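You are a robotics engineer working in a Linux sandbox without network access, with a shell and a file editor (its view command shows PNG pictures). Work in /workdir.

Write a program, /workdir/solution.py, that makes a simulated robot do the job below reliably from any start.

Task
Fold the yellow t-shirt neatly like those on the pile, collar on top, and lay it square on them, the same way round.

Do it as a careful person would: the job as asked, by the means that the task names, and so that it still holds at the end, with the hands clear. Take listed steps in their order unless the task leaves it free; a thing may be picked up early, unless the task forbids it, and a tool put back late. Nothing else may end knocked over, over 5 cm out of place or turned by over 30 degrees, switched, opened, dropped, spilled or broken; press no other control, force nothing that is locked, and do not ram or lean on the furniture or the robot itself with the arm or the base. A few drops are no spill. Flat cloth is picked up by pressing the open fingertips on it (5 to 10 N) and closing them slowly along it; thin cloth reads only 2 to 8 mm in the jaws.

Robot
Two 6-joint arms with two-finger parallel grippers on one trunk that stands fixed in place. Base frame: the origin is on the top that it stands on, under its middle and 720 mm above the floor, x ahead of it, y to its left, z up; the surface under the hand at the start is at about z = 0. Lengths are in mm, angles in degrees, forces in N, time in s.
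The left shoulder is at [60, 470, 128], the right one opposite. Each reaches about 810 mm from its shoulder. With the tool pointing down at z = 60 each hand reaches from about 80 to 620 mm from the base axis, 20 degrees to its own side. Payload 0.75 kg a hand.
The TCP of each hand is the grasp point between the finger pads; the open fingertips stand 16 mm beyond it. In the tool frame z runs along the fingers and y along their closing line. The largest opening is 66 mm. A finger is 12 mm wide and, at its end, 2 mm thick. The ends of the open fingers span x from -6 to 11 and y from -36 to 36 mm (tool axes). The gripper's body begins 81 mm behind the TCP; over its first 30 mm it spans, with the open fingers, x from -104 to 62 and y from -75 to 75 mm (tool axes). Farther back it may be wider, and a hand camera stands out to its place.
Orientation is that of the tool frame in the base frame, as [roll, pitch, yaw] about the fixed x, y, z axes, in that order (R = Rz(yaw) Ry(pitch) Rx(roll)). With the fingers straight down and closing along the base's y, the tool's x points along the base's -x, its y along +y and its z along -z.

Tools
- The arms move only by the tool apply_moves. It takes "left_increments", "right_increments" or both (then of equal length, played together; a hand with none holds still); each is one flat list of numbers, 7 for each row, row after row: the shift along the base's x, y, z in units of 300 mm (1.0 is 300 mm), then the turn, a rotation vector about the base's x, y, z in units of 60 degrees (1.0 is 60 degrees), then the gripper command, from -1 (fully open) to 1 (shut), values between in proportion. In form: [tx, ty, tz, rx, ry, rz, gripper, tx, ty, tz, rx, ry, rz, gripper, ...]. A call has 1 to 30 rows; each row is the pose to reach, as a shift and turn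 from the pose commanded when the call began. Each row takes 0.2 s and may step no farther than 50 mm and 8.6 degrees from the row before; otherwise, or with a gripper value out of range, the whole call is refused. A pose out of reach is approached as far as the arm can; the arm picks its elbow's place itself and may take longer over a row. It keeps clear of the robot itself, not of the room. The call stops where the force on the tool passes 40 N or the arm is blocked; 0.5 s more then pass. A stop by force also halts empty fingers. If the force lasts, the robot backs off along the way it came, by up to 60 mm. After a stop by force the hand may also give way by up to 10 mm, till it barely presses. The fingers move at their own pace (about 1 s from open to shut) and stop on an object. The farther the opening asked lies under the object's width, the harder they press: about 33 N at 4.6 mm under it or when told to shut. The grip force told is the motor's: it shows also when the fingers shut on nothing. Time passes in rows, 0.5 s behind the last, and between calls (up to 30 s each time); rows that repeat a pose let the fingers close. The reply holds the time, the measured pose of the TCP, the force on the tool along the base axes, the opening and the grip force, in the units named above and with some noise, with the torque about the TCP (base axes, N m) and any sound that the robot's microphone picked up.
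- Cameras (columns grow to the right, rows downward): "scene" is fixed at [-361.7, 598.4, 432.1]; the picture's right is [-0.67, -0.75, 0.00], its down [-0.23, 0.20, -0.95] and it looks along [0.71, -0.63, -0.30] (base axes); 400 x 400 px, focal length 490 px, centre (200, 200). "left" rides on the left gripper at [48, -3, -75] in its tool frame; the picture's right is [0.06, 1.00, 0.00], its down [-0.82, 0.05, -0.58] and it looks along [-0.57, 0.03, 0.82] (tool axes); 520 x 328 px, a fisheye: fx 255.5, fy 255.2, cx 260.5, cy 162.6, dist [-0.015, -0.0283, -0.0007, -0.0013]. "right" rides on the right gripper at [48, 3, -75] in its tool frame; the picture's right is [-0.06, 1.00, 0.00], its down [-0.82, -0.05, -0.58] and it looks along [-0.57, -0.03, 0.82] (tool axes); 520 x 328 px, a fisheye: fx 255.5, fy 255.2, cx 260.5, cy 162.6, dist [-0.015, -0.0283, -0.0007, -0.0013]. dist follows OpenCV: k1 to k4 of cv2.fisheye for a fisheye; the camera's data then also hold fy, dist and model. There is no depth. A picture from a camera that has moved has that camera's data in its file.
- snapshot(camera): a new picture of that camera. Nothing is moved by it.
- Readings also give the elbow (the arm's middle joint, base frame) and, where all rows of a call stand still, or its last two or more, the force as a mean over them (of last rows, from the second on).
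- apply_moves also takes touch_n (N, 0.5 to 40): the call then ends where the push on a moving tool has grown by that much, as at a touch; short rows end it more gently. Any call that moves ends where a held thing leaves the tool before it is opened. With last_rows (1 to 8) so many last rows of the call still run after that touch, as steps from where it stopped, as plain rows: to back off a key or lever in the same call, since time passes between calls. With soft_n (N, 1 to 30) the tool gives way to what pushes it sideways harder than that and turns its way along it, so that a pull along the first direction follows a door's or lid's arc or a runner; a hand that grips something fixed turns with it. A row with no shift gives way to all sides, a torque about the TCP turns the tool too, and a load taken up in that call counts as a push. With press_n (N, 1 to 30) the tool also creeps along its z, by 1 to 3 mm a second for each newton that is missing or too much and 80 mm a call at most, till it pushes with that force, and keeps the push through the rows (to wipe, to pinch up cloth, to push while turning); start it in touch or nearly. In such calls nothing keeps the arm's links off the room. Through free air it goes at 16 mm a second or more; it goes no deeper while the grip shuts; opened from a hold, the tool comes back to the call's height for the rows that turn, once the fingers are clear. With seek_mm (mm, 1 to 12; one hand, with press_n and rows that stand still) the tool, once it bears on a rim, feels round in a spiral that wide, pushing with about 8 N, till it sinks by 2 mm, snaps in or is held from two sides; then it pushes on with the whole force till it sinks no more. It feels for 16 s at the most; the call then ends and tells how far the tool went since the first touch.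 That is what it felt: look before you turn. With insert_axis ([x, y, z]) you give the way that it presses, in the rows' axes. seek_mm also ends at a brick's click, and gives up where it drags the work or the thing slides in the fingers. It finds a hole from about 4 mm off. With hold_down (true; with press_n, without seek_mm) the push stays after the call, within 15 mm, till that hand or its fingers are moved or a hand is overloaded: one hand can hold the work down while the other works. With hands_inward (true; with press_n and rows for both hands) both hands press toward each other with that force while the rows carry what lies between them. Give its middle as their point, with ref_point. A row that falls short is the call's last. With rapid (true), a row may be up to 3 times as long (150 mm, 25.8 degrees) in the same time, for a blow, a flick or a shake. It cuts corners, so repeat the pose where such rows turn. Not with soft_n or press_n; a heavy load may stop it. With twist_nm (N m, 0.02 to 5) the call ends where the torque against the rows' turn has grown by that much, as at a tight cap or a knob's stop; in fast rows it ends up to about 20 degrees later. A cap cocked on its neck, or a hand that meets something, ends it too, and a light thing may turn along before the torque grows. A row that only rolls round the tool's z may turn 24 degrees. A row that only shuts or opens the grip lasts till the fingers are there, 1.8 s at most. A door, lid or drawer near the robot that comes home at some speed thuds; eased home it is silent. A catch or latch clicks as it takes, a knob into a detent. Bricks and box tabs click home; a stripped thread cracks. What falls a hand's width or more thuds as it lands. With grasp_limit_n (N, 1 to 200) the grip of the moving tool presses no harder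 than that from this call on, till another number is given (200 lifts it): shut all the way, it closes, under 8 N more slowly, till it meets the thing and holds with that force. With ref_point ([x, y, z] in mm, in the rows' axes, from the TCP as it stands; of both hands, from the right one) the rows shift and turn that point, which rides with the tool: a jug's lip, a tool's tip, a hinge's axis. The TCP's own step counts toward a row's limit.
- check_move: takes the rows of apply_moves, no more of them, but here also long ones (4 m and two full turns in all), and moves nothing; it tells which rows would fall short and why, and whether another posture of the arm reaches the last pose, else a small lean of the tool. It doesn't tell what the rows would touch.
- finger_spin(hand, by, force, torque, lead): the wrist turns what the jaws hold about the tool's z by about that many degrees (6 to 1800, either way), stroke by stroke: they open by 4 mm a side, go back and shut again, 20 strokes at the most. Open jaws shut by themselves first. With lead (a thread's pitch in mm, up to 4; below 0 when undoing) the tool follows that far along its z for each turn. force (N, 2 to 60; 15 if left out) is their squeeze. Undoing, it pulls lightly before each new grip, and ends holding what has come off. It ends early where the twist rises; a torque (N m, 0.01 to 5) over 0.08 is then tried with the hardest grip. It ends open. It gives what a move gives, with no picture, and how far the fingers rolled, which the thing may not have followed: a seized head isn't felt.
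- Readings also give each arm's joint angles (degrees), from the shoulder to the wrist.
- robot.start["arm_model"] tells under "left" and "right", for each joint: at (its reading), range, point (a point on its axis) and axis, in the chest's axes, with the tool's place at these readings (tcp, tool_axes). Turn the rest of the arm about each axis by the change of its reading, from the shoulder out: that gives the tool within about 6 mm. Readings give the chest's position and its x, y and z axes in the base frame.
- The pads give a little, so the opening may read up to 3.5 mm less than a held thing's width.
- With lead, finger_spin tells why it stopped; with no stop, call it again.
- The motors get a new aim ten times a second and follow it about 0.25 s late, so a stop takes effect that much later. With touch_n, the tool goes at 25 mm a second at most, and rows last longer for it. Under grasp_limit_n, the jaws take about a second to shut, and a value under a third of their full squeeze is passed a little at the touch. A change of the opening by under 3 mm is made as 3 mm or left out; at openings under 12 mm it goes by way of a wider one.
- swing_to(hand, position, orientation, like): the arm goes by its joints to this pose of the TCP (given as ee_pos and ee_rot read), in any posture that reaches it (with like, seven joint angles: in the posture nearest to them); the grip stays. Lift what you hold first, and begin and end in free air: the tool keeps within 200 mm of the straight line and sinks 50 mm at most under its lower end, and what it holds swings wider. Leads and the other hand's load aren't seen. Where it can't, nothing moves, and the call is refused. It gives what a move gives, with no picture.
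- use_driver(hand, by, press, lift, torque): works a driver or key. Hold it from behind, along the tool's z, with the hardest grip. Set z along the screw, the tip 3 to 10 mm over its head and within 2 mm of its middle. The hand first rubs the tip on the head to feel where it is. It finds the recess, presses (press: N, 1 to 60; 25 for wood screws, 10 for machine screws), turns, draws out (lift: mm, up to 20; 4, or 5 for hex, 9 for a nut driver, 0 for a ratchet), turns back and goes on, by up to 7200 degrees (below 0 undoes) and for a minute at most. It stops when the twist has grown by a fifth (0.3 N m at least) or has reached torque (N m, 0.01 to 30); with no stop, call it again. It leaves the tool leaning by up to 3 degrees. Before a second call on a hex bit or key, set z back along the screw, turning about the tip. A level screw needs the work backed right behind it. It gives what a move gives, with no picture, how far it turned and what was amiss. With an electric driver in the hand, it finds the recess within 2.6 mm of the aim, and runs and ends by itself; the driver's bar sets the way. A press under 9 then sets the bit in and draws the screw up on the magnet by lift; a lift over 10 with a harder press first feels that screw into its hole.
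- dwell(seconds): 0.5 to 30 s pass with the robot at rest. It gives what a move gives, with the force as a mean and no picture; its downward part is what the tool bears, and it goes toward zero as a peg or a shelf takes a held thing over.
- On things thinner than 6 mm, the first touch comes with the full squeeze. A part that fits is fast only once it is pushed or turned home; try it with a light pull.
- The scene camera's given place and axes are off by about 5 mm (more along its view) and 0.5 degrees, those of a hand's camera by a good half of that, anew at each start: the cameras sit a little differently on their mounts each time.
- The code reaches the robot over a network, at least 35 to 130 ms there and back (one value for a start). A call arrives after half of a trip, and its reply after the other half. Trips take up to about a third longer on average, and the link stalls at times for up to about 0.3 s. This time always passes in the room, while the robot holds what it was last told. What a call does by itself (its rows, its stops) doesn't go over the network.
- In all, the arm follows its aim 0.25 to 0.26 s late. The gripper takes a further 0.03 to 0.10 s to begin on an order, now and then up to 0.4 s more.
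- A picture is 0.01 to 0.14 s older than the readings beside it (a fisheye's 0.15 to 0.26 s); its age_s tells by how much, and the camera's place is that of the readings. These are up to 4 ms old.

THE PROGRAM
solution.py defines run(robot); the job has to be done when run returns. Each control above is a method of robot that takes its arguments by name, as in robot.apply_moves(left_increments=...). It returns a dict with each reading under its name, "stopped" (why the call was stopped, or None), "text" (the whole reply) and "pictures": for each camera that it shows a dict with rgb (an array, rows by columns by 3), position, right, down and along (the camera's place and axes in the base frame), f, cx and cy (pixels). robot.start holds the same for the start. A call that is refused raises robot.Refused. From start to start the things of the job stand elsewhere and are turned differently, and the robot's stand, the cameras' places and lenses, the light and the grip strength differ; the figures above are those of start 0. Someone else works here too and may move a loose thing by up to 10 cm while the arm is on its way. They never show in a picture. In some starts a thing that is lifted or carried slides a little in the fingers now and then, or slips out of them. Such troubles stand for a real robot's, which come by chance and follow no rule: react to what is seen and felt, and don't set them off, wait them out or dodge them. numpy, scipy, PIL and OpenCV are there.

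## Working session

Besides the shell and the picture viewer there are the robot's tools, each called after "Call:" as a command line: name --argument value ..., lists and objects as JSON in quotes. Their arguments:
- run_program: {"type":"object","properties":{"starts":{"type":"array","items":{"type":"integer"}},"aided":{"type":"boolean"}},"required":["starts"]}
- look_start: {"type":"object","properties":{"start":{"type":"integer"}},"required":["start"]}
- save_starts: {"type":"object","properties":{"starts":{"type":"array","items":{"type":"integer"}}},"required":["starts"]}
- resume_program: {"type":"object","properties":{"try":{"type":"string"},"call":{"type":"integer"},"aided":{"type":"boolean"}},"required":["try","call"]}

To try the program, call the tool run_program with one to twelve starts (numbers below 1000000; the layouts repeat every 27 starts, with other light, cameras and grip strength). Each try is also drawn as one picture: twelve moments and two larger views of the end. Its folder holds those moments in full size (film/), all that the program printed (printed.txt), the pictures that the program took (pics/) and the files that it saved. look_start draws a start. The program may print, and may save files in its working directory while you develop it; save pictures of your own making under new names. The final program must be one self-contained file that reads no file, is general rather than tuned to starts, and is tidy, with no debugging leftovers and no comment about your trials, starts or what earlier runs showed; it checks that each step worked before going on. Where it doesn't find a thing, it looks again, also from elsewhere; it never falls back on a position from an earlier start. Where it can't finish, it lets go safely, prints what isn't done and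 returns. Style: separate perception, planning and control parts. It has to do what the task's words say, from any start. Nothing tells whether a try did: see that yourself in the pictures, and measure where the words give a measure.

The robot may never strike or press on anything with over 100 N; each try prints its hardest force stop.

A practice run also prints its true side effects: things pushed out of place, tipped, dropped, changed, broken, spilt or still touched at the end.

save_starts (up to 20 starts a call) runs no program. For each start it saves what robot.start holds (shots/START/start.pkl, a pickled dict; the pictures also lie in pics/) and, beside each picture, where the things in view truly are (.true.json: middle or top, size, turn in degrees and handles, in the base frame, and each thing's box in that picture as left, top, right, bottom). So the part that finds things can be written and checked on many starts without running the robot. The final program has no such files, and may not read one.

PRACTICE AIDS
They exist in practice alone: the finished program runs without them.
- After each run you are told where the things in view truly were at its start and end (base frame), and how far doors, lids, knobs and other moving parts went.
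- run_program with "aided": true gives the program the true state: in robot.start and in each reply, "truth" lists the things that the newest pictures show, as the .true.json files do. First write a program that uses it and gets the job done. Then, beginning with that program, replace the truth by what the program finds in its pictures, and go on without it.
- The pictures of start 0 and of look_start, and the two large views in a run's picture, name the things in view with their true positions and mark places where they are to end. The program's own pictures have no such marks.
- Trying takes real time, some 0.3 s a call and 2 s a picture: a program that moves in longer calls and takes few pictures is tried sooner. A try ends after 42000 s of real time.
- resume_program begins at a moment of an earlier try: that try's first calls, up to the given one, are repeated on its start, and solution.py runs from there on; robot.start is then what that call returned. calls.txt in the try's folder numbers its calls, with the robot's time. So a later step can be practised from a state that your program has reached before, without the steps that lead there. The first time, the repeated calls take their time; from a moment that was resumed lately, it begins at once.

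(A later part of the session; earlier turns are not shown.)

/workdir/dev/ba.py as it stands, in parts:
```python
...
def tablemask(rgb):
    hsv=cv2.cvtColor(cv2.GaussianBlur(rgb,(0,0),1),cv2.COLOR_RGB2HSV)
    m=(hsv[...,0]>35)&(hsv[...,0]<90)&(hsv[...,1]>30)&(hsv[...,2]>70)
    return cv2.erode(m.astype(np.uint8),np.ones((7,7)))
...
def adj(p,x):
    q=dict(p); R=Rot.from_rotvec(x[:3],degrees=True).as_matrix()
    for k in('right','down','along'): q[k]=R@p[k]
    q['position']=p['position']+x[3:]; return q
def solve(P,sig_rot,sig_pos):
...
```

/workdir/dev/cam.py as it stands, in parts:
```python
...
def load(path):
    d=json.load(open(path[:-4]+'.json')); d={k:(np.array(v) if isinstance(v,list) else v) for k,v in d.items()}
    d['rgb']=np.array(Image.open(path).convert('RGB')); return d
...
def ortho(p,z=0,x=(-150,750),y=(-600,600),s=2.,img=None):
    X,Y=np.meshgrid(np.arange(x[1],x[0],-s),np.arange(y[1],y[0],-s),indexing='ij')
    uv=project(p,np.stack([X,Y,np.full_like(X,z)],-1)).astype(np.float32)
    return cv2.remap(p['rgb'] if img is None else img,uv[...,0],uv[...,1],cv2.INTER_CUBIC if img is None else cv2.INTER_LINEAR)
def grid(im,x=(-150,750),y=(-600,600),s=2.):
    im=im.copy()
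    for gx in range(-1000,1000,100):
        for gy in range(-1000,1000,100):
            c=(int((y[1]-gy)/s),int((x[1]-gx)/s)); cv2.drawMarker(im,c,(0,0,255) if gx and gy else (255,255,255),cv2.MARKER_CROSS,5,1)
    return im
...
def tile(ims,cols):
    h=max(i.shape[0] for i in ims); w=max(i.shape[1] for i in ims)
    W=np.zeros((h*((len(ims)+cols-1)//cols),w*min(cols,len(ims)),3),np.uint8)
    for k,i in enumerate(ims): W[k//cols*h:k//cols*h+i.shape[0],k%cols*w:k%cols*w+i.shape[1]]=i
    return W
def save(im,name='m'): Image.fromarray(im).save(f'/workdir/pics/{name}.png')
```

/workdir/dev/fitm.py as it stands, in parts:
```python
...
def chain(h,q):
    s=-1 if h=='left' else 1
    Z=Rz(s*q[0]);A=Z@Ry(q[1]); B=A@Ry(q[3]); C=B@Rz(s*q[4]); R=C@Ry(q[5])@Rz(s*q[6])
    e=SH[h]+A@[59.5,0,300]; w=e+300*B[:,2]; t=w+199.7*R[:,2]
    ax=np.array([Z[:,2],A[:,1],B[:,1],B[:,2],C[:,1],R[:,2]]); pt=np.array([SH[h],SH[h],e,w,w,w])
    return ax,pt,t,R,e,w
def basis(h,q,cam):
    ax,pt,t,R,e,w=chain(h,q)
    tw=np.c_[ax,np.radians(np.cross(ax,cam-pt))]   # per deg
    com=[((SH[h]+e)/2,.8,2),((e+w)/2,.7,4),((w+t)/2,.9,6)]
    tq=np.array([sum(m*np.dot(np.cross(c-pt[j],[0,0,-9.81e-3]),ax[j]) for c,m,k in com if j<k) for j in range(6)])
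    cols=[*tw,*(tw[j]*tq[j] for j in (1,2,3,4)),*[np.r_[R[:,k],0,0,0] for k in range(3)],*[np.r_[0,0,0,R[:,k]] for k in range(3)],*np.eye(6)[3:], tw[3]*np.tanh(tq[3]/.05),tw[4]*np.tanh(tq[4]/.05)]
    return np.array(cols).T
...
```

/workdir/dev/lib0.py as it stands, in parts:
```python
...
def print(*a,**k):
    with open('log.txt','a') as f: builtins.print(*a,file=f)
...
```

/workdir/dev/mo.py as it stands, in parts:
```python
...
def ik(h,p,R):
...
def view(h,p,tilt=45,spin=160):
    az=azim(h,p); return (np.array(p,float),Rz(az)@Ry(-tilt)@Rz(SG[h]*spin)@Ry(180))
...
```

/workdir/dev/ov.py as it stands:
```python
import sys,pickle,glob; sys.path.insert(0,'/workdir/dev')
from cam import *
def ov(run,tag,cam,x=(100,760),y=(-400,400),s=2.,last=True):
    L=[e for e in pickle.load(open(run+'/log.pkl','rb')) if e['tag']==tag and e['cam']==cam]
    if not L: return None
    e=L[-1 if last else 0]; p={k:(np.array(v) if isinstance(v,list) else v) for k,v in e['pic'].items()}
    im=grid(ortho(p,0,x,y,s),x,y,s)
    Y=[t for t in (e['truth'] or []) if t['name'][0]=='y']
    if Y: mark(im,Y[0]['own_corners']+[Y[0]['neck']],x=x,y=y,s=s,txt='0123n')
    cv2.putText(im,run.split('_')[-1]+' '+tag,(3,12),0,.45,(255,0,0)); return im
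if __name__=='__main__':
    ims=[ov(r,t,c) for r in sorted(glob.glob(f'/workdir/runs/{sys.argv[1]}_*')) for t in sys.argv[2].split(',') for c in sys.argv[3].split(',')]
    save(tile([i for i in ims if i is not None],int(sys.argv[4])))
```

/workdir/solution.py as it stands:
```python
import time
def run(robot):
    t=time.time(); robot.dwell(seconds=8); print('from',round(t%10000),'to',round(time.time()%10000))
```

```bash
cd /workdir; cat dev/ba.py; cat runs/012_start0/solution.py | head -60
```

```text
import sys; sys.path.insert(0,'/workdir/dev')
from cam import *
import pickle,itertools
from scipy.spatial.transform import Rotation as Rot
from scipy.optimize import least_squares
from scipy.sparse import lil_matrix
S=3.;XR=(-60,740);YR=(-600,600)
def tablemask(rgb):
    hsv=cv2.cvtColor(cv2.GaussianBlur(rgb,(0,0),1),cv2.COLOR_RGB2HSV)
    m=(hsv[...,0]>35)&(hsv[...,0]<90)&(hsv[...,1]>30)&(hsv[...,2]>70)
    return cv2.erode(m.astype(np.uint8),np.ones((7,7)))
def texture(p):
    g=np.log(p['rgb'].astype(np.float32).mean(2)+5); m=tablemask(p['rgb']).astype(np.float32)
    o=ortho(p,0,XR,YR,S/2,img=g); w=(ortho(p,0,XR,YR,S/2,img=m)>.99).astype(np.float32)
    def bl(s): return cv2.GaussianBlur(o*w,(0,0),s)/(cv2.GaussianBlur(w,(0,0),s)+1e-4)
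    d=((bl(1.6)-bl(8))*w)[::2,::2]; w=w[::2,::2]
    sd=np.median(np.abs(d[w>0]))*1.5
    d=d/sd; loc=cv2.GaussianBlur(np.minimum(d*d,100),(0,0),3)
    return (d/np.sqrt(1+loc*loc/4)).astype(np.float32),w
def xy(rc): return np.stack([XR[1]-rc[...,0]*S,YR[1]-rc[...,1]*S,0*rc[...,0]],-1)
def match(a,b,search,P=16,step=16,thr=.5):
    (ta,wa),(tb,wb)=a,b; out=[]
    fa=cv2.blur(wa,(2*P+1,)*2); fb=cv2.blur(wb,(2*P+1,)*2)
    tbp=np.pad(tb,search+P)
    for r in range(P,ta.shape[0]-P,step):
        for c in range(P,ta.shape[1]-P,step):
            if fa[r,c]<.9 or fb[r,c]<.6: continue
            n=cv2.matchTemplate(tbp[r:r+2*(search+P)+1,c:c+2*(search+P)+1],ta[r-P:r+P+1,c-P:c+P+1],cv2.TM_CCOEFF_NORMED)
            _,v,_,(j,i)=cv2.minMaxLoc(n)
            if v<thr or min(i,j)==0 or max(i,j)==2*search: continue
            di=.5*(n[i-1,j]-n[i+1,j])/(n[i-1,j]-2*v+n[i+1,j]); dj=.5*(n[i,j-1]-n[i,j+1])/(n[i,j-1]-2*v+n[i,j+1])
            out.append((r,c,r+i+di-search,c+j+dj-search,v))
    return np.array(out).reshape(-1,5)
def adj(p,x):
    q=dict(p); R=Rot.from_rotvec(x[:3],degrees=True).as_matrix()
    for k in('right','down','along'): q[k]=R@p[k]
    q['position']=p['position']+x[3:]; return q
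def solve(P,sig_rot,sig_pos):
    X=np.zeros((len(P),6))
    for search,thr in((30,.5),(12,.5),(4,.45)):
        Q=[adj(p,x) for p,x in zip(P,X)]; T=[texture(q) for q in Q]
        I=[];J=[];A=[];B=[]
        for i,j in itertools.combinations(range(len(P)),2):
            m=match(T[i],T[j],search,thr=thr,step=24)
            if len(m)<4: continue
            _,inl=cv2.estimateAffine2D(m[:,:2].astype(np.float32),m[:,2:4].astype(np.float32),ransacReprojThreshold=2.)
            if inl is None or inl.sum()<5: continue
            m=m[inl[:,0]>0]
            I+=[i]*len(m);J+=[j]*len(m)
            A.append(rays(P[i],project(Q[i],xy(m[:,:2])))); B.append(rays(P[j],project(Q[j],xy(m[:,2:4]))))
        I=np.array(I);J=np.array(J);A=np.vstack(A);B=np.vstack(B); C=np.array([p['position'] for p in P])
        def hit(X,I,A):
            d=Rot.from_rotvec(X[I,:3],degrees=True).apply(A); c=C[I]+X[I,3:]
            return c[:,:2]-d[:,:2]*(c[:,2]/d[:,2])[:,None]
        for it in range(6):
            r=hit(X,I,A)-hit(X,J,B); w=1/(1+(r**2).sum(1)/(1.5 if it>2 else 30)**2)
            Jm=np.zeros((len(I),2,len(P)*6))
            for k in range(6):
                Y=X.copy();Y[:,k]+=1e-3
                Jm[np.arange(len(I)),:,I*6+k]=(hit(Y,I,A)-hit(X,I,A))/1e-3
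                Jm[np.arange(len(I)),:,J*6+k]=-(hit(Y,J,B)-hit(X,J,B))/1e-3
            Jm=(Jm*np.sqrt(w)[:,None,None]).reshape(-1,len(P)*6)/2; rr=(r*np.sqrt(w)[:,None]).ravel()/2
            pr=1/np.c_[np.repeat(sig_rot[:,None],3,1),np.repeat(sig_pos[:,None],3,1)].ravel()**2
            dx=np.linalg.solve(Jm.T@Jm+np.diag(pr),-Jm.T@rr-pr*X.ravel()); X=X+dx.reshape(-1,6)
        n=np.bincount(np.r_[I,J],minlength=len(P))
        print(search,len(I),'med res',np.median(np.linalg.norm(r,axis=1)).round(2),'unmatched',(n<20).sum())
    return X,n,(I,J,A,B)
if __name__=='__main__':
    np.set_printoptions(precision=1,suppress=True,linewidth=200)
    for st in sys.argv[1:]:
        L=pickle.load(open(f'/workdir/runs/012_start{st}/log.pkl','rb'))
        L=[e for e in L if e['cam']!='scene']+[e for e in L if e['cam']=='scene'][:1]
        sc=np.array([e['cam']=='scene' for e in L])
        X,n,M=solve([e['pic'] for e in L],np.where(sc,.4,4),np.where(sc,4,10))
        pickle.dump((L,X,n,M),open(f'/workdir/dev/ba_{st}.pkl','wb'))
import sys; sys.path.insert(0,'/workdir/dev')
from lib0 import *
def run(robot):
    A=Arms(robot); A.unlock('right')
    rng=np.random.default_rng(int(robot.start['left_ee_pos'][0]*10))
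    prev={h:None for h in H}
    for i in range(22):
        G={}
        for h in H:
            sg=1 if h=='left' else -1
            while True:
                z=rng.uniform(250,520) if i<14 else rng.uniform(80,200)
                p=np.array([rng.uniform(300,580),sg*rng.uniform(110,330),z])
                az=azim(h,p); spin=sg*np.interp(i,[0,7,21],[170,150,-120])+rng.uniform(-30,30)
                R=ori(az+spin,rng.uniform(0,50),az+rng.uniform(-40,40))
                q,m=ik(h,p,R)
                if q is None or m<6 or abs(q[4])>60: continue
                al=R@[-.57,0,.82]
                if al[2]>-.8: continue
                hit=p+al*(z+60)/-al[2]
                if not(300<hit[0]<620 and abs(hit[1])<330): continue
                break
            G[h]=(p,R,-1)
        A.jmove(**G)
        A.snap('left');A.snap('right')
        if i in(0,10):A.snap('scene')
```

```bash
cd /workdir; python3 - <<'E'
import sys,pickle,glob; sys.path.insert(0,'/workdir/dev')
from ov import *
ims=[]
for s in (4,9,19):
    F=sorted(glob.glob(f'runs/013_start{s}/film/*.png'))
    print(s,[f.split('/')[-1] for f in F])
    for f in ([F[i] for i in (0,2,3,5)] if s==4 else F[:4]):
        im=np.array(Image.open(f).convert('RGB')); cv2.putText(im,f'{s} '+f.split('/')[-1],(3,12),0,.5,(255,0,0)); ims.append(im)
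save(tile(ims,4))
E
```

```text
4 ['00_0s.png', '01_0s.png', '02_7s.png', '03_7s.png', '04_7s.png', '05_11s.png', '06_11s.png', '07_15s.png', '08_15s.png', '09_15s.png', '10_15s.png', '11_15s.png']
9 ['00_0s.png', '01_10s.png', '02_15s.png', '03_15s.png', '04_18s.png', '05_26s.png', '06_29s.png', '07_34s.png', '08_41s.png', '09_41s.png', '10_41s.png', '11_41s.png']
19 ['00_0s.png', '01_7s.png', '02_11s.png', '03_11s.png', '04_13s.png', '05_23s.png', '06_28s.png', '07_34s.png', '08_41s.png', '09_41s.png', '10_41s.png', '11_41s.png']
```

View /workdir/pics/m.png

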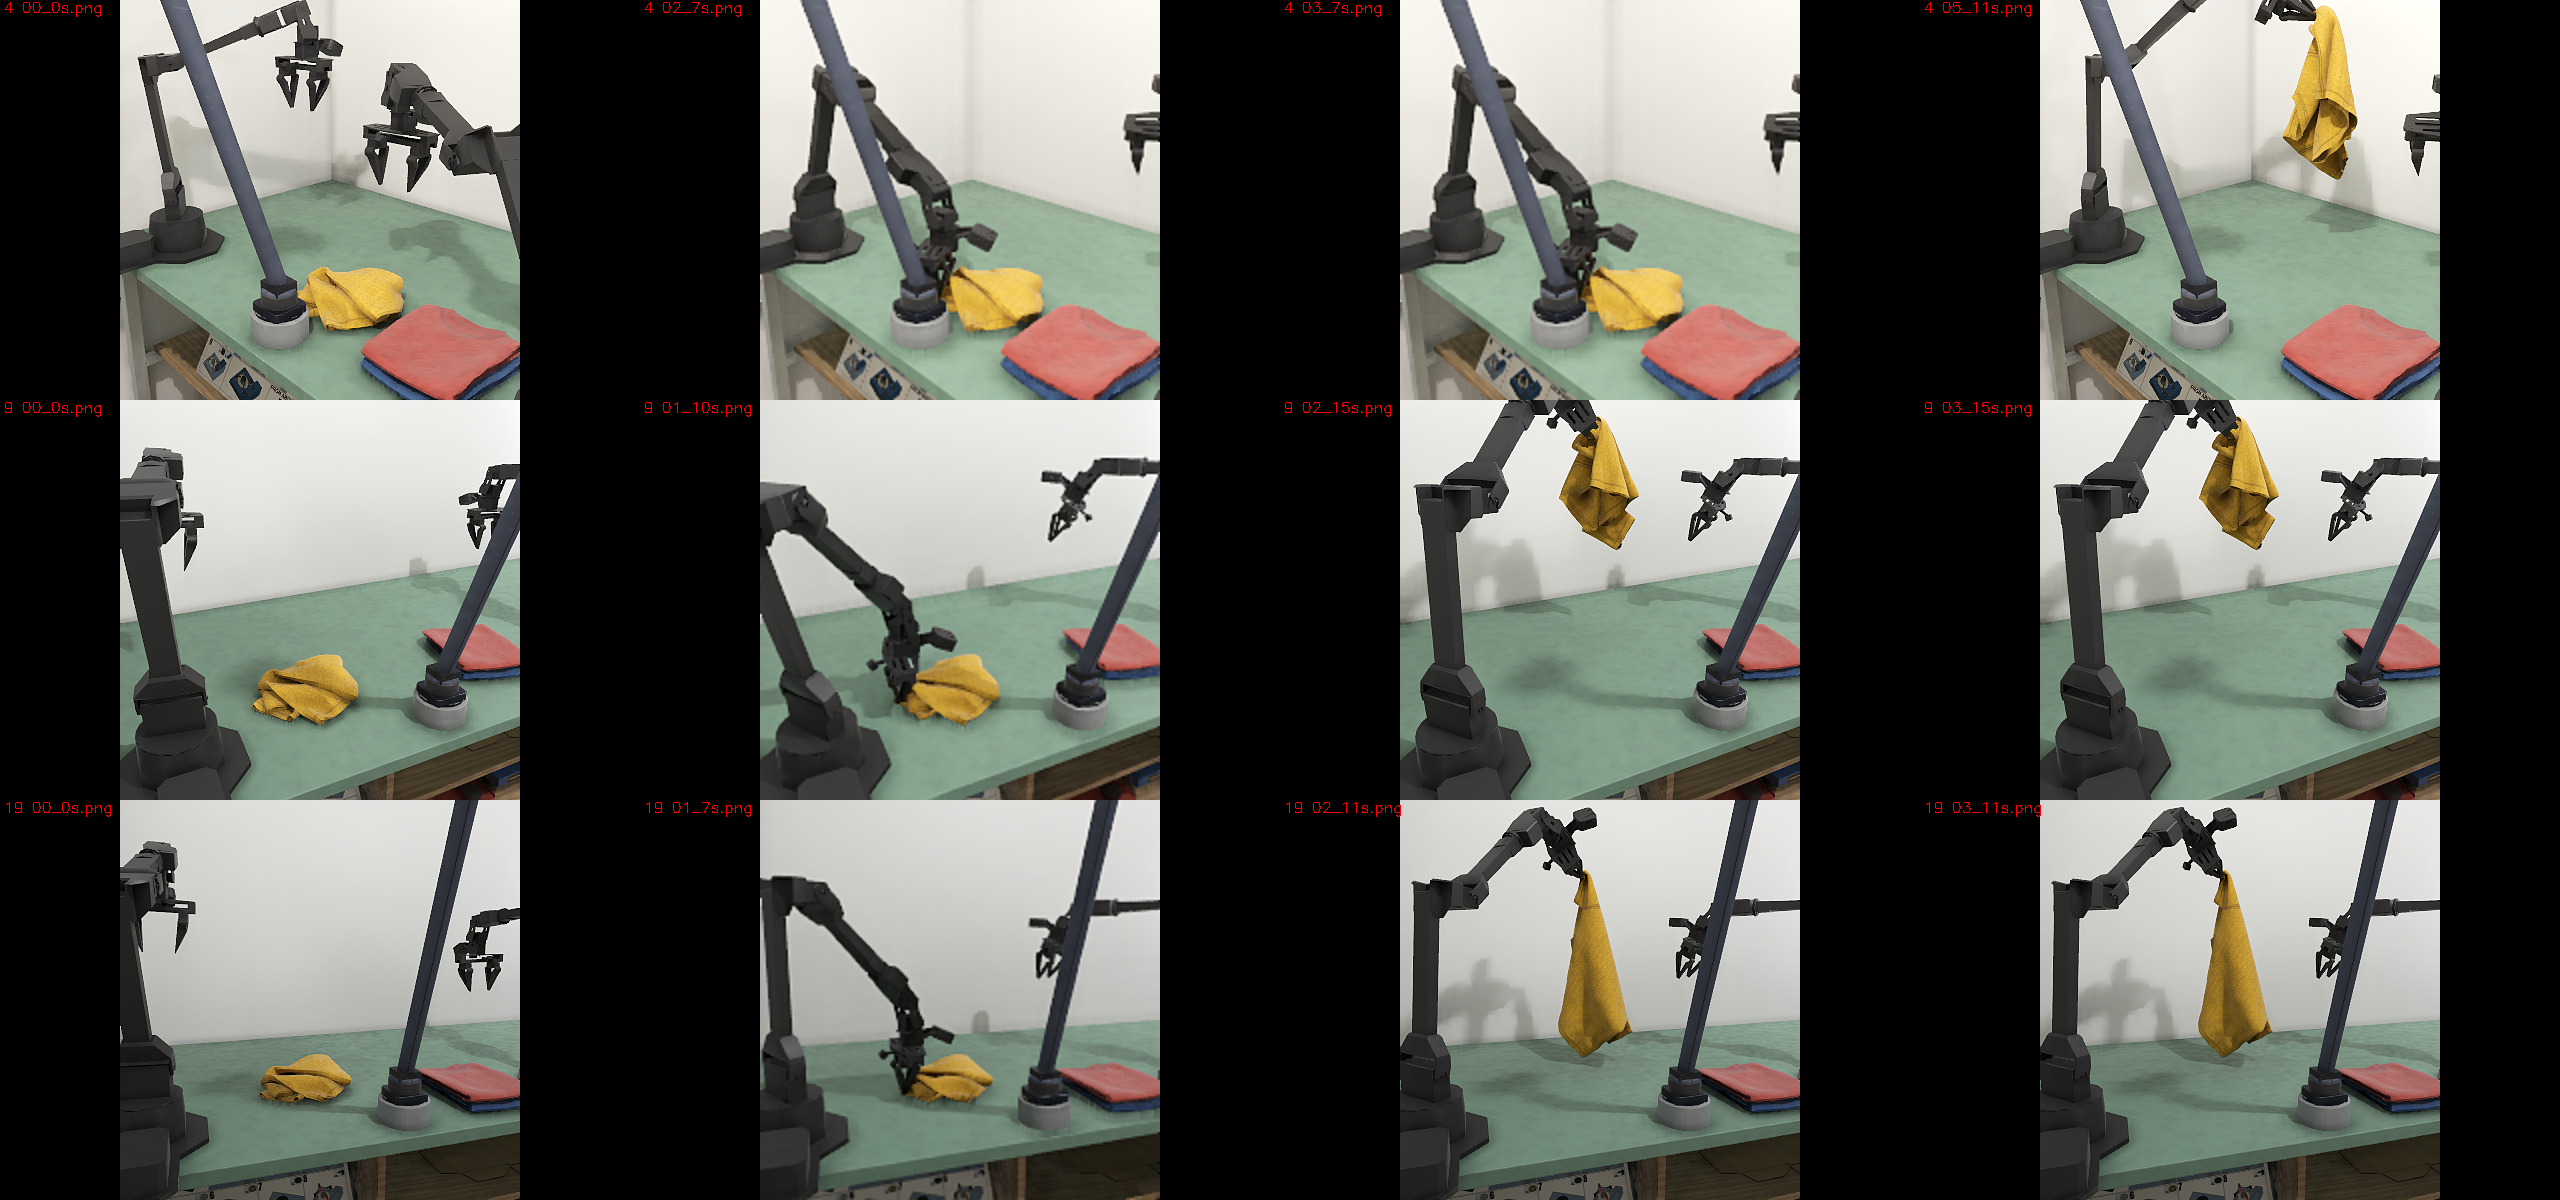

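```bash
cd /workdir; cat dev/fitm.py; sed -n '/^def fk/,/^[a-z]/p' dev/lib0.py; python3 - <<'E'
import pickle,numpy as np
L,X,n,M=pickle.load(open('/workdir/dev/ba_0.pkl','rb'))
print({k:(v if k!='rgb' else v.shape) for k,v in L[0]['pic'].items()})
print(L[0]['read'])
s=pickle.load(open('/workdir/shots/0/start.pkl','rb')); print(s.keys()); print(s['arm_model']['left'])
E
```

```text
import sys; sys.path.insert(0,'/workdir/dev')
import pickle,numpy as np
from scipy.spatial.transform import Rotation as Rot
from scipy.optimize import least_squares
from lib0 import Rz,Ry,SH
np.set_printoptions(precision=1,suppress=True,linewidth=220)
def chain(h,q):
    s=-1 if h=='left' else 1
    Z=Rz(s*q[0]);A=Z@Ry(q[1]); B=A@Ry(q[3]); C=B@Rz(s*q[4]); R=C@Ry(q[5])@Rz(s*q[6])
    e=SH[h]+A@[59.5,0,300]; w=e+300*B[:,2]; t=w+199.7*R[:,2]
    ax=np.array([Z[:,2],A[:,1],B[:,1],B[:,2],C[:,1],R[:,2]]); pt=np.array([SH[h],SH[h],e,w,w,w])
    return ax,pt,t,R,e,w
def basis(h,q,cam):
    ax,pt,t,R,e,w=chain(h,q)
    tw=np.c_[ax,np.radians(np.cross(ax,cam-pt))]   # per deg
    com=[((SH[h]+e)/2,.8,2),((e+w)/2,.7,4),((w+t)/2,.9,6)]
    tq=np.array([sum(m*np.dot(np.cross(c-pt[j],[0,0,-9.81e-3]),ax[j]) for c,m,k in com if j<k) for j in range(6)])
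    cols=[*tw,*(tw[j]*tq[j] for j in (1,2,3,4)),*[np.r_[R[:,k],0,0,0] for k in range(3)],*[np.r_[0,0,0,R[:,k]] for k in range(3)],*np.eye(6)[3:], tw[3]*np.tanh(tq[3]/.05),tw[4]*np.tanh(tq[4]/.05)]
    return np.array(cols).T
if __name__=='__main__':
  for st in (0,1,2,4,6,9,11,13,17,19,20,26):
    L,X,n,(I,J,A,B)=pickle.load(open(f'/workdir/dev/ba_{st}.pkl','rb'))
    K=21
    G=np.zeros((len(L),6,2*K+6))
    for i,e in enumerate(L):
        h=e['cam']
        if h=='scene': G[i,:,-6:]=np.eye(6)
        else: k=0 if h=='left' else K; G[i,:,k:k+K]=basis(h,e['read'][h+'_joint angles'],e['pic']['position'])
    C=np.array([e['pic']['position'] for e in L])
    sel=np.random.default_rng(0).choice(len(I),4000,replace=False); I,J,A,B=I[sel],J[sel],A[sel],B[sel]
    def hit(X,I,A):
        d=Rot.from_rotvec(X[I,:3],degrees=True).apply(A); c=C[I]+X[I,3:]
        return c[:,:2]-d[:,:2]*(c[:,2]/d[:,2])[:,None]
    out=[]
    for name,sg in (('off',[3]*6+[1e-3]*4+[.3]*3+[3]*3+[1e-3]*3+[1e-3]*2),('sag',[3]*6+[.5]*4+[.3]*3+[3]*3+[1e-3]*3+[1e-3]*2),('all',[3]*6+[.5]*4+[.3]*3+[3]*3+[3]*3+[1]*2)):
        sg=np.array(sg*2+[.4]*3+[5]*3)
        def f(z): X=G@(z*sg); return np.r_[(hit(X,I,A)-hit(X,J,B)).ravel()/8,z]
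        z=least_squares(f,np.zeros(len(sg)),loss='soft_l1',max_nfev=10).x
        r=np.linalg.norm(f(z)[:-len(sg)].reshape(-1,2)*8,axis=1); out.append(f'{name} {np.median(r):.1f}/{np.percentile(r,95):.1f}')
        if name=='sag': zz=z*sg
    print(st,*out,'L',zz[:10],zz[13:16],'R',zz[K:K+10],zz[K+13:K+16],'S',zz[-6:])
def fk(h,q):
    s=-1 if h=='left' else 1
    A=Rz(s*q[0])@Ry(q[1]); B=A@Ry(q[3]); R=B@Rz(s*q[4])@Ry(q[5])@Rz(s*q[6])
    return SH[h]+A@[59.5,0,300]+300*B[:,2]+199.7*R[:,2],R
def swing(s,h,p,R):
{'position': array([327.1, 157. , 405.1]), 'right': array([-0.8143, -0.5281, -0.241 ]), 'down': array([-0.5199,  0.8481, -0.1019]), 'along': array([ 0.2582,  0.0423, -0.9652]), 'f': 255.5, 'cx': 260.5, 'cy': 162.6, 'fy': 255.2, 'dist': array([-0.015 , -0.0283, -0.0007, -0.0013]), 'model': 'fisheye', 'age_s': 0.249, 'rgb': (328, 520, 3)}
{'stopped': None, 'time_s': 6.4, 'left_ee_pos': [352.2, 156.7, 319.8], 'left_ee_rot': [-159.3, -38.6, -72.9], 'left_wrist_force': [1.2, 1.2, 1.7], 'left_wrist_torque': [0.06, 0.03, 0.0], 'left_grip_width': 66.0, 'left_grasp_force': 0.1, 'left_joint angles': [49.4, -12.2, 0.0, 96.2, -6.5, 53.4, 165.6], 'left_elbow': [56.8, 474.0, 434.1], 'right_ee_pos': [344.3, -116.0, 276.1], 'right_ee_rot': [166.3, -39.2, 73.4], 'right_wrist_force': [3.6, 3.4, 1.8], 'right_wrist_torque': [-0.07, 0.06, 0.03], 'right_grip_width': 66.0, 'right_grasp_force': 0.1, 'right_joint angles': [50.8, -7.0, 0.0, 98.2, 1.3, 47.6, 161.7], 'right_elbow': [74.1, -452.1, 433.0], "left joints allow a turn about the tool's z of": [340.0, -10.0], "right joints allow a turn about the tool's z of": [10.0, -330.0], 'chest position': [0.2, 0.1, 128.1], 'chest axes': [[1.0, 0.0, 0.0], [0.0, 1.0, 0.0], [0.0, 0.0, 1.0]], 'truth': [{'name': 'yellow t-shirt', 'centre': [143.0,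 121.0, 22.0], 'corners': [[244.0, 167.0, 11.0], [72.0, 229.0, 5.0], [36.0, 89.0, 15.0], [160.0, 27.0, 17.0]], 'top_z': 65.0, 'own_corners': [[96.0, 91.0, 3.0], [146.0, 127.0, 2.0], [184.0, 64.0, 1.0], [84.0, 229.0, 1.0]], 'lies_open': 0.22, 'neck': [184.0, 162.0, 2.0]}, {'name': 'folded t-shirt', 'centre': [153.0, -220.0, 31.0], 'size': [189.0, 229.0, 21.0], 'yaw': -62.0, 'tilt': 0, 'foot_top_z': [21.0, 42.0]}, {'name': 'folded t-shirt', 'centre': [155.0, -232.0, 10.0], 'size': [189.0, 229.0, 21.0], 'yaw': -65.0, 'tilt': 0, 'foot_top_z': [-2.0, 22.0]}]}
dict_keys(['stopped', 'text', 'time_s', 'left_ee_pos', 'left_ee_rot', 'left_wrist_force', 'left_wrist_torque', 'left_grip_width', 'left_grasp_force', 'left_joint angles', 'left_elbow', 'right_ee_pos', 'right_ee_rot', 'right_wrist_force', 'right_wrist_torque', 'right_grip_width', 'right_grasp_force', 'right_joint angles', 'right_elbow', 'chest position', 'chest axes', 'pictures', 'arm_model'])
{'at': [35.52, -13.85, 0.0, 81.12, -0.17, 113.6, 35.4], 'range': [[-175.0, 175.0], [-104.0, 70.0], [0.0, 0.0], [2.0, 178.0], [-175.0, 175.0], [-105.0, 126.0], [-175.0, 175.0]], 'point': [[60.0, 470.0, -48.0], [60.0, 470.0, 0.0], [60.0, 470.0, 0.0], [48.6, 478.1, 305.6], [198.8, 371.0, 382.8], [273.8, 317.4, 421.5], [272.7, 318.5, 316.8]], 'axis': [[0.0, 0.0, -1.0], [0.581, 0.8139, 0.0], [0.0, 0.0, 0.0], [0.581, 0.8139, 0.0], [-0.7507, 0.5358, -0.3864], [0.5801, 0.8146, 0.0027], [0.0108, -0.0109, 0.9999]], 'slides': [False, False, False, False, False, False, False], 'tcp': [271.8, 319.6, 221.8], 'tool_axes': [[-1.0, 0.0001, 0.01], [0.0002, 0.9999, 0.0109], [-0.01, 0.0109, -0.9999]]}
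```

```bash
cd /workdir; cat > dev/fitm2.py <<'E'
from fitm import *
from lib0 import R_of
allD=[]
for st in (0,1,2,4,6,9,11,13,17,19,20,26):
    L,X,n,_=pickle.load(open(f'/workdir/dev/ba_{st}.pkl','rb'))
    for h in('left','right'):
        D=[];prev=None
        for e,x,k in zip(L,X,n):
            if e['cam']!=h: continue
            q=np.array(e['read'][h+'_joint angles']); ax,pt,t,R,el,w=chain(h,q); tip=t+16*R[:,2]; c=e['pic']['position']
            d=np.r_[x[:3],x[3:]+np.cross(np.radians(x[:3]),tip-c)]
            B=basis(h,q,tip); dq=np.zeros(6) if prev is None else np.tanh((q-prev)[[0,1,3,4,5,6]]/3); prev=q
            D.append((d,B,dq,tip,k))
        allD.append((st,h,D))
W=np.array([1/.4]*3+[1/2.]*3)
def fit(D,cols,sg,extra=None):
    A=np.vstack([(B[:,cols])*W[:,None] for d,B,dq,t,k in D]); b=np.concatenate([(d-(0 if extra is None else extra(B,dq)))*W for d,B,dq,t,k in D])
    return np.linalg.solve(A.T@A+np.diag(1/np.array(sg)**2),A.T@b)
def common(B,dq): return np.c_[B[:,6:10],B[:,19:21],B[:,:6]*dq]
cols=list(range(6))+list(range(10,19)); sg=[3]*6+[.3]*3+[3]*3+[4]*3
cw=np.zeros(12)
for it in range(30):
    A=[];b=[]
    for st,h,D in allD:
        D=[x for x in D if x[4]>20]
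        z=fit(D,cols,sg,lambda B,dq:common(B,dq)@cw)
        for d,B,dq,t,k in D: A.append(common(B,dq)*W[:,None]); b.append((d-B[:,cols]@z)*W)
    cw=np.linalg.lstsq(np.vstack(A),np.concatenate(b),rcond=None)[0]
np.set_printoptions(precision=2)
print('common: sag',cw[:4],'lash grav',cw[4:6],'lash dir',cw[6:])
np.set_printoptions(precision=1)
for name,ex,ntr in(('raw',None,0),('off',None,4),('off',None,14),('com',lambda B,dq:common(B,dq)@cw,4),('com',lambda B,dq:common(B,dq)@cw,14)):
    E=[]
    for st,h,D in allD:
        z=fit([x for x in D[:ntr] if x[4]>20],cols,sg,ex) if ntr else np.zeros(len(cols))
        if ntr==14 and ex: print(st,h,z[:6],z[6:])
        E+=[d-B[:,cols]@z-(0 if ex is None else ex(B,dq)) for d,B,dq,t,k in D[14:] if k>20]
    E=np.array(E); print(name,ntr,len(E),'mean',E.mean(0),'rms',np.sqrt((E**2).mean(0)),'xy 90%',np.percentile(np.hypot(E[:,3],E[:,4]),90).round(1))
E
cd dev; python3 fitm2.py
```

```text
common: sag [-0.03  0.02  0.62  0.5 ] lash grav [ 0.02 -0.06] lash dir [ 0.07 -0.15 -0.3   0.11 -0.17  0.1 ]
raw 0 191 mean [ 0.3  0.3  0.  -0.9  0.8 -1.2] rms [2.2 1.6 2.4 4.1 5.8 3.7] xy 90% 10.9
off 4 191 mean [-0.1  0.1  0.2 -0.1  0.1  2.2] rms [0.4 0.4 0.6 4.2 3.6 3.2] xy 90% 8.6
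off 14 191 mean [ 0.   0.   0.2 -0.2  0.5  1.9] rms [0.2 0.3 0.4 3.3 2.7 2.8] xy 90% 6.8
com 4 191 mean [-0.1  0.1  0.2 -0.2 -0.2  1.5] rms [0.4 0.4 0.5 3.6 3.4 2.6] xy 90% 7.5
0 left [-1.2  0.1 -0.6  3.2 -0.7 -0.7] [ 0.4  0.1 -0.  -2.7 -0.8 -0.8 -2.6  1.4 -6.3]
0 right [-0.8 -0.2  0.   2.5 -0.1  0.8] [ 0.   0.1  0.   0.6  1.2 -0.1 -0.8  6.5 -1.8]
1 left [-0.5  0.1  0.   2.   2.3 -2.6] [-0.1 -0.  -0.   1.   0.7  3.7  4.9 -2.  -0.1]
1 right [ 0.2 -0.4  0.5 -1.4  1.3 -1.8] [-0.   0.2 -0.  -3.5  3.6  1.4 -0.1  5.3 -2.9]
2 left [ 0.9 -0.2  0.5 -4.3 -0.3 -0.5] [-0.1  0.  -0.  -3.   2.6  1.6  1.9  0.8 -2.9]
2 right [ 0.3 -0.1 -0.  -1.3  0.2 -2.6] [-0.2  0.3 -0.  -1.6  3.3  1.4 -3.3  2.6 -4.7]
4 left [-0.3  0.3 -0.6  0.8 -0.6 -2.4] [ 0.2  0.2 -0.   0.4  2.8  2.3 -2.7 -2.1 -3.7]
4 right [-0.3 -0.2 -0.3  1.9 -0.5 -2.8] [ 0.2  0.1 -0.  -0.6  0.3  0.9 -1.1  0.3 -4.6]
6 left [ 0.3 -0.  -0.7 -0.1  3.4  6.2] [ 0.1 -0.3  0.1 -0.3  1.8  1.3  1.8 -0.4 -2.9]
6 right [-0.6  0.  -0.2  3.4  2.1  0.2] [-0.1 -0.   0.  -3.9 -1.7  0.6  4.8  0.8 -1.6]
9 left [-1.  -1.5  1.2  3.6  0.5  1.1] [ 0.2  0.1  0.  -5.3 -0.6  5.2  4.9 -8.1 -2.9]
9 right [-0.5  0.  -0.1  2.6 -1.1 -4.8] [-0.2  0.2 -0.  -0.4 -0.5  1.1 -0.1  1.9 -1. ]
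11 left [ 0.6 -1.   0.8 -3.2 -1.   2.6] [ 0.2  0.   0.  -4.1  1.   0.4  3.  -5.7 -2.5]
11 right [ 1.1 -0.2  0.1 -4.2  0.3  0. ] [ 0.1  0.   0.   1.1  1.7  1.6  1.3  3.  -2.5]
13 left [-0.5  0.5 -1.   0.2 -2.   0.8] [ 0.1  0.3  0.  -1.5  3.2  1.4 -3.9  2.8 -4.3]
13 right [-0.2  0.2 -0.   0.4 -0.5 -0.6] [-0.1 -0.1 -0.  -2.3  3.5  1.  -0.3  3.9 -1.7]
17 left [ 0.1  0.4 -0.6  0.1  1.9 -0.1] [-0.1  0.1 -0.  -1.7 -0.3  2.3  3.3 -0.9 -3.7]
17 right [-0.6 -0.1 -0.8  2.2 -0.6  0. ] [ 0.1  0.2  0.  -0.6 -2.3  1.4 -5.   1.8 -5.7]
19 left [-0.4 -0.1  0.6  2.8  0.9  3.7] [ 0.3 -0.   0.  -2.1 -0.   1.9 -1.4 -5.2 -0.4]
19 right [ 0.7  0.3 -0.2 -0.4  0.8  2.2] [ 0.2  0.2  0.   0.8  0.8  0.   3.9 -0.4 -1.6]
20 left [-0.2  0.1 -0.5  0.4  0.9  0.4] [ 0.4  0.2  0.  -0.3  1.  -1.8 -1.8 -2.4 -1.4]
20 right [ 0.2  0.5 -0.3 -0.1  1.2 -0.1] [-0.1  0.4 -0.  -3.  -0.7  1.4  1.1  0.7 -1.7]
26 left [ 0.1  0.4 -0.4 -0.6 -0.1  3.1] [ 0.3  0.1  0.  -1.2  1.6  2.1 -1.  -0.8 -3.6]
26 right [-0.6 -0.1  0.1  0.8  0.9 -4.8] [-0.   0.1 -0.  -2.8  0.   2.7  3.   4.1 -4.2]
com 14 191 mean [ 0.   0.1  0.1 -0.2  0.4  1.3] rms [0.3 0.3 0.4 2.8 2.4 2.3] xy 90% 6.3
```

```bash
cd /workdir/dev; python3 - <<'E'
from ba import *
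ims=[]
x=(-200,900);y=(-700,700);s=4.
for st in (0,1,2,4,6,9,11,13,17,19,20,26):
    L,X,n,_=pickle.load(open(f'/workdir/dev/ba_{st}.pkl','rb'))
    O=[]
    for e,xx,k in zip(L[:28],X,n):
        p=adj(e['pic'],xx); m=(cv2.erode((p['rgb'].max(2)>75).astype(np.uint8),np.ones((7,7)))).astype(np.float32)
        o=ortho(p,0,x,y,s).astype(np.float32); w=ortho(p,0,x,y,s,img=m)>.99; o[~w]=np.nan; O.append(o)
    import warnings; warnings.simplefilter('ignore')
    im=np.nan_to_num(np.nanmedian(O,0)).astype(np.uint8)
    tm=tablemask(im); print(st,[x[1]-s*(np.argmax(tm[:,int((y[1]-yy)/s)])-3) for yy in(300,0,-300)])
    im=grid(im,x,y,s); cv2.putText(im,str(st),(3,12),0,.5,(255,0,0)); ims.append(im)
save(tile(ims,4))
E
```

```text
0 [np.float64(716.0), np.float64(720.0), np.float64(720.0)]
1 [np.float64(720.0), np.float64(716.0), np.float64(716.0)]
2 [np.float64(724.0), np.float64(724.0), np.float64(720.0)]
4 [np.float64(720.0), np.float64(720.0), np.float64(720.0)]
6 [np.float64(712.0), np.float64(716.0), np.float64(716.0)]
9 [np.float64(720.0), np.float64(720.0), np.float64(720.0)]
11 [np.float64(720.0), np.float64(724.0), np.float64(720.0)]
13 [np.float64(724.0), np.float64(724.0), np.float64(720.0)]
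17 [np.float64(668.0), np.float64(668.0), np.float64(672.0)]
19 [np.float64(712.0), np.float64(716.0), np.float64(720.0)]
20 [np.float64(720.0), np.float64(720.0), np.float64(720.0)]
26 [np.float64(724.0), np.float64(720.0), np.float64(724.0)]
```

View /workdir/pics/m.png

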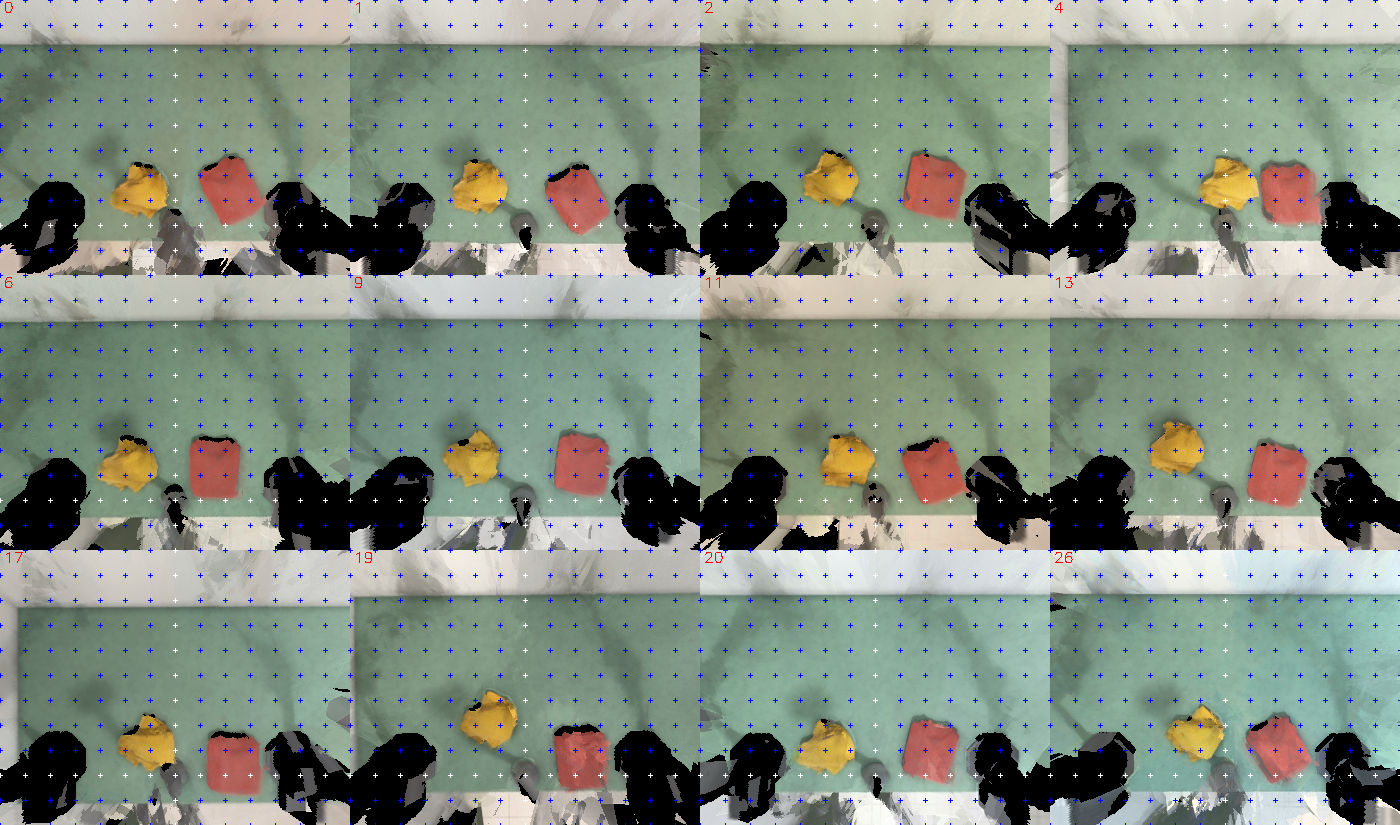

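```bash
cd /workdir; head -c 900 runs/013_start19/calls.txt; echo; python3 - <<'E'
import pickle,re,numpy as np,glob
np.set_printoptions(precision=1,suppress=True,linewidth=200)
print(pickle.load(open('shots/0/start.pkl','rb'))['text'][:600])
for s in (22,17):
    true={};mine={}
    for ln in open(f'runs/013_start{s}/log.txt'):
        for h,p,e,F in re.findall(r'([lr]) p\[([^\]]*)\] e\[([^\]]*)\] F\[([^\]]*)\]',ln):
            p,e,F=[np.array(x.split(),float) for x in(p,e,F)]
            goal=p-e
            # cumulative sum of increments = true command if nothing is re-based
            if h not in true: true[h]=goal.copy()
            else: true[h]=true[h]+goal-mine[h]
            mine[h]=goal+.3*e
            if h=='l': print(s,ln[:12],'e',e,'e_if_pure',p-true[h],'F',F)
E
```

```text
1 2.6 s apply_moves
2 3.8 s apply_moves
3 6.7 s apply_moves
4 10.7 s apply_moves
5 10.8 s snapshot
6 13.2 s apply_moves
7 13.2 s snapshot
8 13.3 s snapshot
9 15.9 s apply_moves
10 16.0 s snapshot
11 17.2 s apply_moves
12 23.3 s apply_moves
13 23.4 s snapshot
14 27.8 s apply_moves
15 27.9 s snapshot
16 31.1 s apply_moves
17 32.8 s apply_moves
18 34.0 s apply_moves
19 40.6 s apply_moves
20 40.7 s snapshot
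21 40.8 s snapshot
22 40.9 s snapshot

time_s: 0.0
left_ee_pos: [271.8, 319.7, 349.8]
left_ee_rot: [179.4, -0.6, -180.0]
left_wrist_force: [-0.2, -0.1, -0.6]
left_wrist_torque: [0.01, 0.0, -0.01]
left_grip_width: 66.0
left_grasp_force: 0.1
left_joint angles: [35.5, -13.8, 0.0, 81.1, -0.2, 113.6, 35.4]
left_elbow: [49.0, 478.1, 433.8]
right_ee_pos: [287.7, 3.9, 221.9]
right_ee_rot: [-178.9, -0.6, -179.5]
right_wrist_force: [-1.1, -0.5, -0.2]
right_wrist_torque: [-0.06, 0.01, -0.01]
right_grip_width: 66.0
right_grasp_force: 0.1
right_joint angles: [64.3, 50.1, 0.0, 10.7, 0.1, 120.5, 63.8]
right_elbow: [176.2, -227.9, 274.9]
chest pos
22 [1] t=2.8 re e [ 2.2 -1.3  2.8] e_if_pure [ 2.2 -1.3  2.8] F [ 0.4 -3.4  1. ]
22 [2] t=4.0 re e [-0.5  0.8  5.4] e_if_pure [0.2 0.4 6.2] F [ 1.2 -0.9  1.1]
22 [3] t=10.1 r e [-1.5 -0.  -4.2] e_if_pure [-1.  -0.1 -1.7] F [-0.2 -0.7  6.5]
22 [4] t=14.5 r e [ -1.3  -1.6 -11.7] e_if_pure [ -1.2  -1.7 -10.5] F [-4.5  3.4 -5.9]
22 [6] t=17.0 r e [ 1.5 -2.1 -2.7] e_if_pure [ 1.2 -2.7 -5. ] F [ 2.8 -0.9  1.7]
22 [14] t=31.6  e [-1.2  0.7 -0.8] e_if_pure [-1.1 -0.6 -3.9] F [-2.5  1.6 -3.3]
22 [16] t=35.1  e [-8.5 -6.  -5. ] e_if_pure [-8.7 -7.  -8.4] F [-6.9  1.6 -0.2]
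22 [17] t=36.2  e [-2.7  0.6 -4.2] e_if_pure [-5.5 -2.2 -9.1] F [-10.2   3.6  -0.5]
22 [18] t=37.5  e [ -0.4   0.8 -17.3] e_if_pure [ -4.   -1.9 -23.4] F [10.4 -4.2  0.3]
22 [19] t=44.2  e [10.2 -0.8 -2.5] e_if_pure [  6.5  -3.2 -13.8] F [ 3. -2.  1.]
22 [23] t=51.0  e [1.4 7.6 0.5] e_if_pure [  0.7   4.9 -11.6] F [-5.   5.8 -0.4]
22 [24] t=52.0  e [ 2.2  7.6 -0. ] e_if_pure [  2.    7.2 -11.9] F [-5.6  8.3  0.1]
22 [26] t=53.3  e [2.  4.8 5.2] e_if_pure [ 2.4  6.7 -6.7] F [ 0.5 -0.3  2.7]
22 [27] t=56.7  e [ 4.  -6.1 -0.3] e_if_pure [  5.   -2.8 -10.6] F [-0.4  2.2  7. ]
22 [29] t=61.0  e [-10.3 -30.5 -11.1] e_if_pure [ -8.1 -29.  -21.5] F [  4.1 -15.5   4.3]
22 [31] t=64.8  e [-24.8 -36.9   1.6] e_if_pure [-25.7 -44.5 -12.2] F [-8.6 -1.9  3.9]
22 [32] t=66.0  e [-11.  -16.9  -1.6] e_if_pure [-19.3 -35.6 -14.9] F [-8.1 -1.7  5.1]
22 [33] t=67.3  e [  3.   13.7 -25.7] e_if_pure [ -8.6 -10.1 -39.5] F [ 0.1  0.2 -2.6]
22 [34] t=72.5  e [14.8 10.1 -2.3] e_if_pure [  4.1  -9.6 -23.8] F [ 3.6 -2.3  1.6]
17 [1] t=2.0 re e [-0.5  0.3  6.2] e_if_pure [-0.5  0.3  6.2] F [-0.2 -0.1  2.2]
17 [2] t=3.2 re e [-0.8  0.7  3.7] e_if_pure [-1.   0.8  5.6] F [ 0.8 -0.5  1.8]
17 [3] t=6.1 re e [ 0.4 -0.6 -5.9] e_if_pure [ 0.  -0.3 -2.9] F [ 0.  -0.3  8.1]
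17 [4] t=11.3 r e [  1.7  -3.5 -10.6] e_if_pure [ 1.4 -3.4 -9.4] F [-3.6  3.6 -6.8]
17 [6] t=14.2 r e [ 0.3 -3.  -1. ] e_if_pure [ 0.5 -3.9 -3. ] F [ 1.7 -1.1  0.1]
17 [14] t=29.6  e [-2.4 -1.9 -0.8] e_if_pure [-2.1 -3.7 -3.1] F [-3.6  0.4 -4.7]
17 [16] t=33.1  e [-10.2  -9.4  -3.7] e_if_pure [-10.6 -11.8  -6.2] F [-9.1  1.5 -0.5]
17 [17] t=34.4  e [-1.4  7.4 -4.7] e_if_pure [-4.8  2.2 -8.3] F [-8.7  3.6  0.5]
17 [18] t=35.7  e [ -0.3   1.3 -15.2] e_if_pure [ -4.2  -1.7 -20.2] F [10.1 -4.7  1.3]
17 [19] t=42.4  e [10.  -1.9 -2.6] e_if_pure [  6.   -4.5 -12.2] F [ 5.1 -3.8  4.2]
17 [23] t=49.6  e [-1.9  4.3  1.2] e_if_pure [-2.9  1.1 -9.2] F [-0.6  0.6  1.1]
17 [25] t=51.0  e [-2.1  1.2  5. ] e_if_pure [-3.6 -0.7 -5. ] F [ 0.2 -0.7  4.5]
17 [26] t=54.3  e [ 4.8 -2.9  1.7] e_if_pure [ 2.6 -4.4 -6.8] F [ 1.3 -6.   9.2]
17 [28] t=58.5  e [  5.7 -16.8 -14.4] e_if_pure [  5.  -19.2 -22.4] F [-8.2  1.3 -4.7]
17 [30] t=62.4  e [ 5.1 -0.7  6.2] e_if_pure [ 6.1 -8.1 -6.1] F [ 0.6 -7.3  2.1]
17 [31] t=64.8  e [-0. -7.  4.] e_if_pure [  2.5 -14.7  -6.5] F [ 0.  -0.8  0.2]
17 [32] t=66.1  e [  1.2  14.1 -11.9] e_if_pure [  3.7   4.3 -21.2] F [-0.7  0.2 -2.7]
17 [33] t=71.5  e [ 6.5  0.9 -7.2] e_if_pure [  9.4  -4.6 -20. ] F [-2.1  1.1 -3.4]
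```

```bash
cd /workdir/dev; cat > views.py <<'E'
from cam import *
from mo import *
import pickle
L=pickle.load(open('/workdir/runs/012_start0/log.pkl','rb'))
P={h:[e['pic'] for e in L if e['cam']==h] for h in H}
FM={h:cv2.erode((np.percentile([p['rgb'].max(2) for p in P[h]],70,axis=0)>105).astype(np.uint8),np.ones((5,5))).astype(np.float32) for h in H}
MOUNT={'left':(np.array([48,-3,-75.]),np.array([[.06,1,0],[-.82,.05,-.58],[-.57,.03,.82]])),'right':(np.array([48,3,-75.]),np.array([[-.06,1,0],[-.82,-.05,-.58],[-.57,-.03,.82]]))}
def pic(h,tip,R):
    p=dict(P[h][0]); p['position']=tip-16*R[:,2]+R@MOUNT[h][0]; p['right'],p['down'],p['along']=MOUNT[h][1]@R.T; return p
def cover(h,tip,R,x=(-100,750),y=(-550,550),s=4.):
    p=pic(h,tip,R); m=ortho(p,0,x,y,s,img=FM[h])>.9
    X,Y=np.meshgrid(np.arange(x[1],x[0],-s),np.arange(y[1],y[0],-s),indexing='ij'); c=p['position']
    return m&(np.hypot(X-c[0],Y-c[1])<c[2]*1.0)
if __name__=='__main__':
    S=eval(sys.argv[1]) if 0 else None
    sets=[[((470,170,400),48,160),((470,-170,400),48,160)],
          [((420,200,420),25,160),((420,-130,420),25,160)],
          [((380,220,400),10,160),((380,-150,400),10,160)],
          [((330,130,400),25,160),((330,-200,380),10,160)],
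          [((230,150,330),10,160),((230,-200,330),10,160)],
          [((330,200,330),0,0),((330,-200,330),0,0)],
          [((400,200,330),0,90),((400,-200,330),0,90)],
          [((400,200,330),0,-90),((400,-200,330),0,-90)]]
    ims=[]
    for S in sets:
        ch=[]
        for h,(p,t,sp) in zip(H,S):
            tip,R=view(h,p,t,sp); print(h,ik(h,tip-16*R[:,2],R)); ch.append(cover(h,tip,R))
        ims.append(grid((np.dstack([ch[0],ch[1],0*ch[0]])*200).astype(np.uint8),(-100,750),(-550,550),4.))
    save(tile(ims,4))
E
python3 views.py
```

```text
(no output)
```

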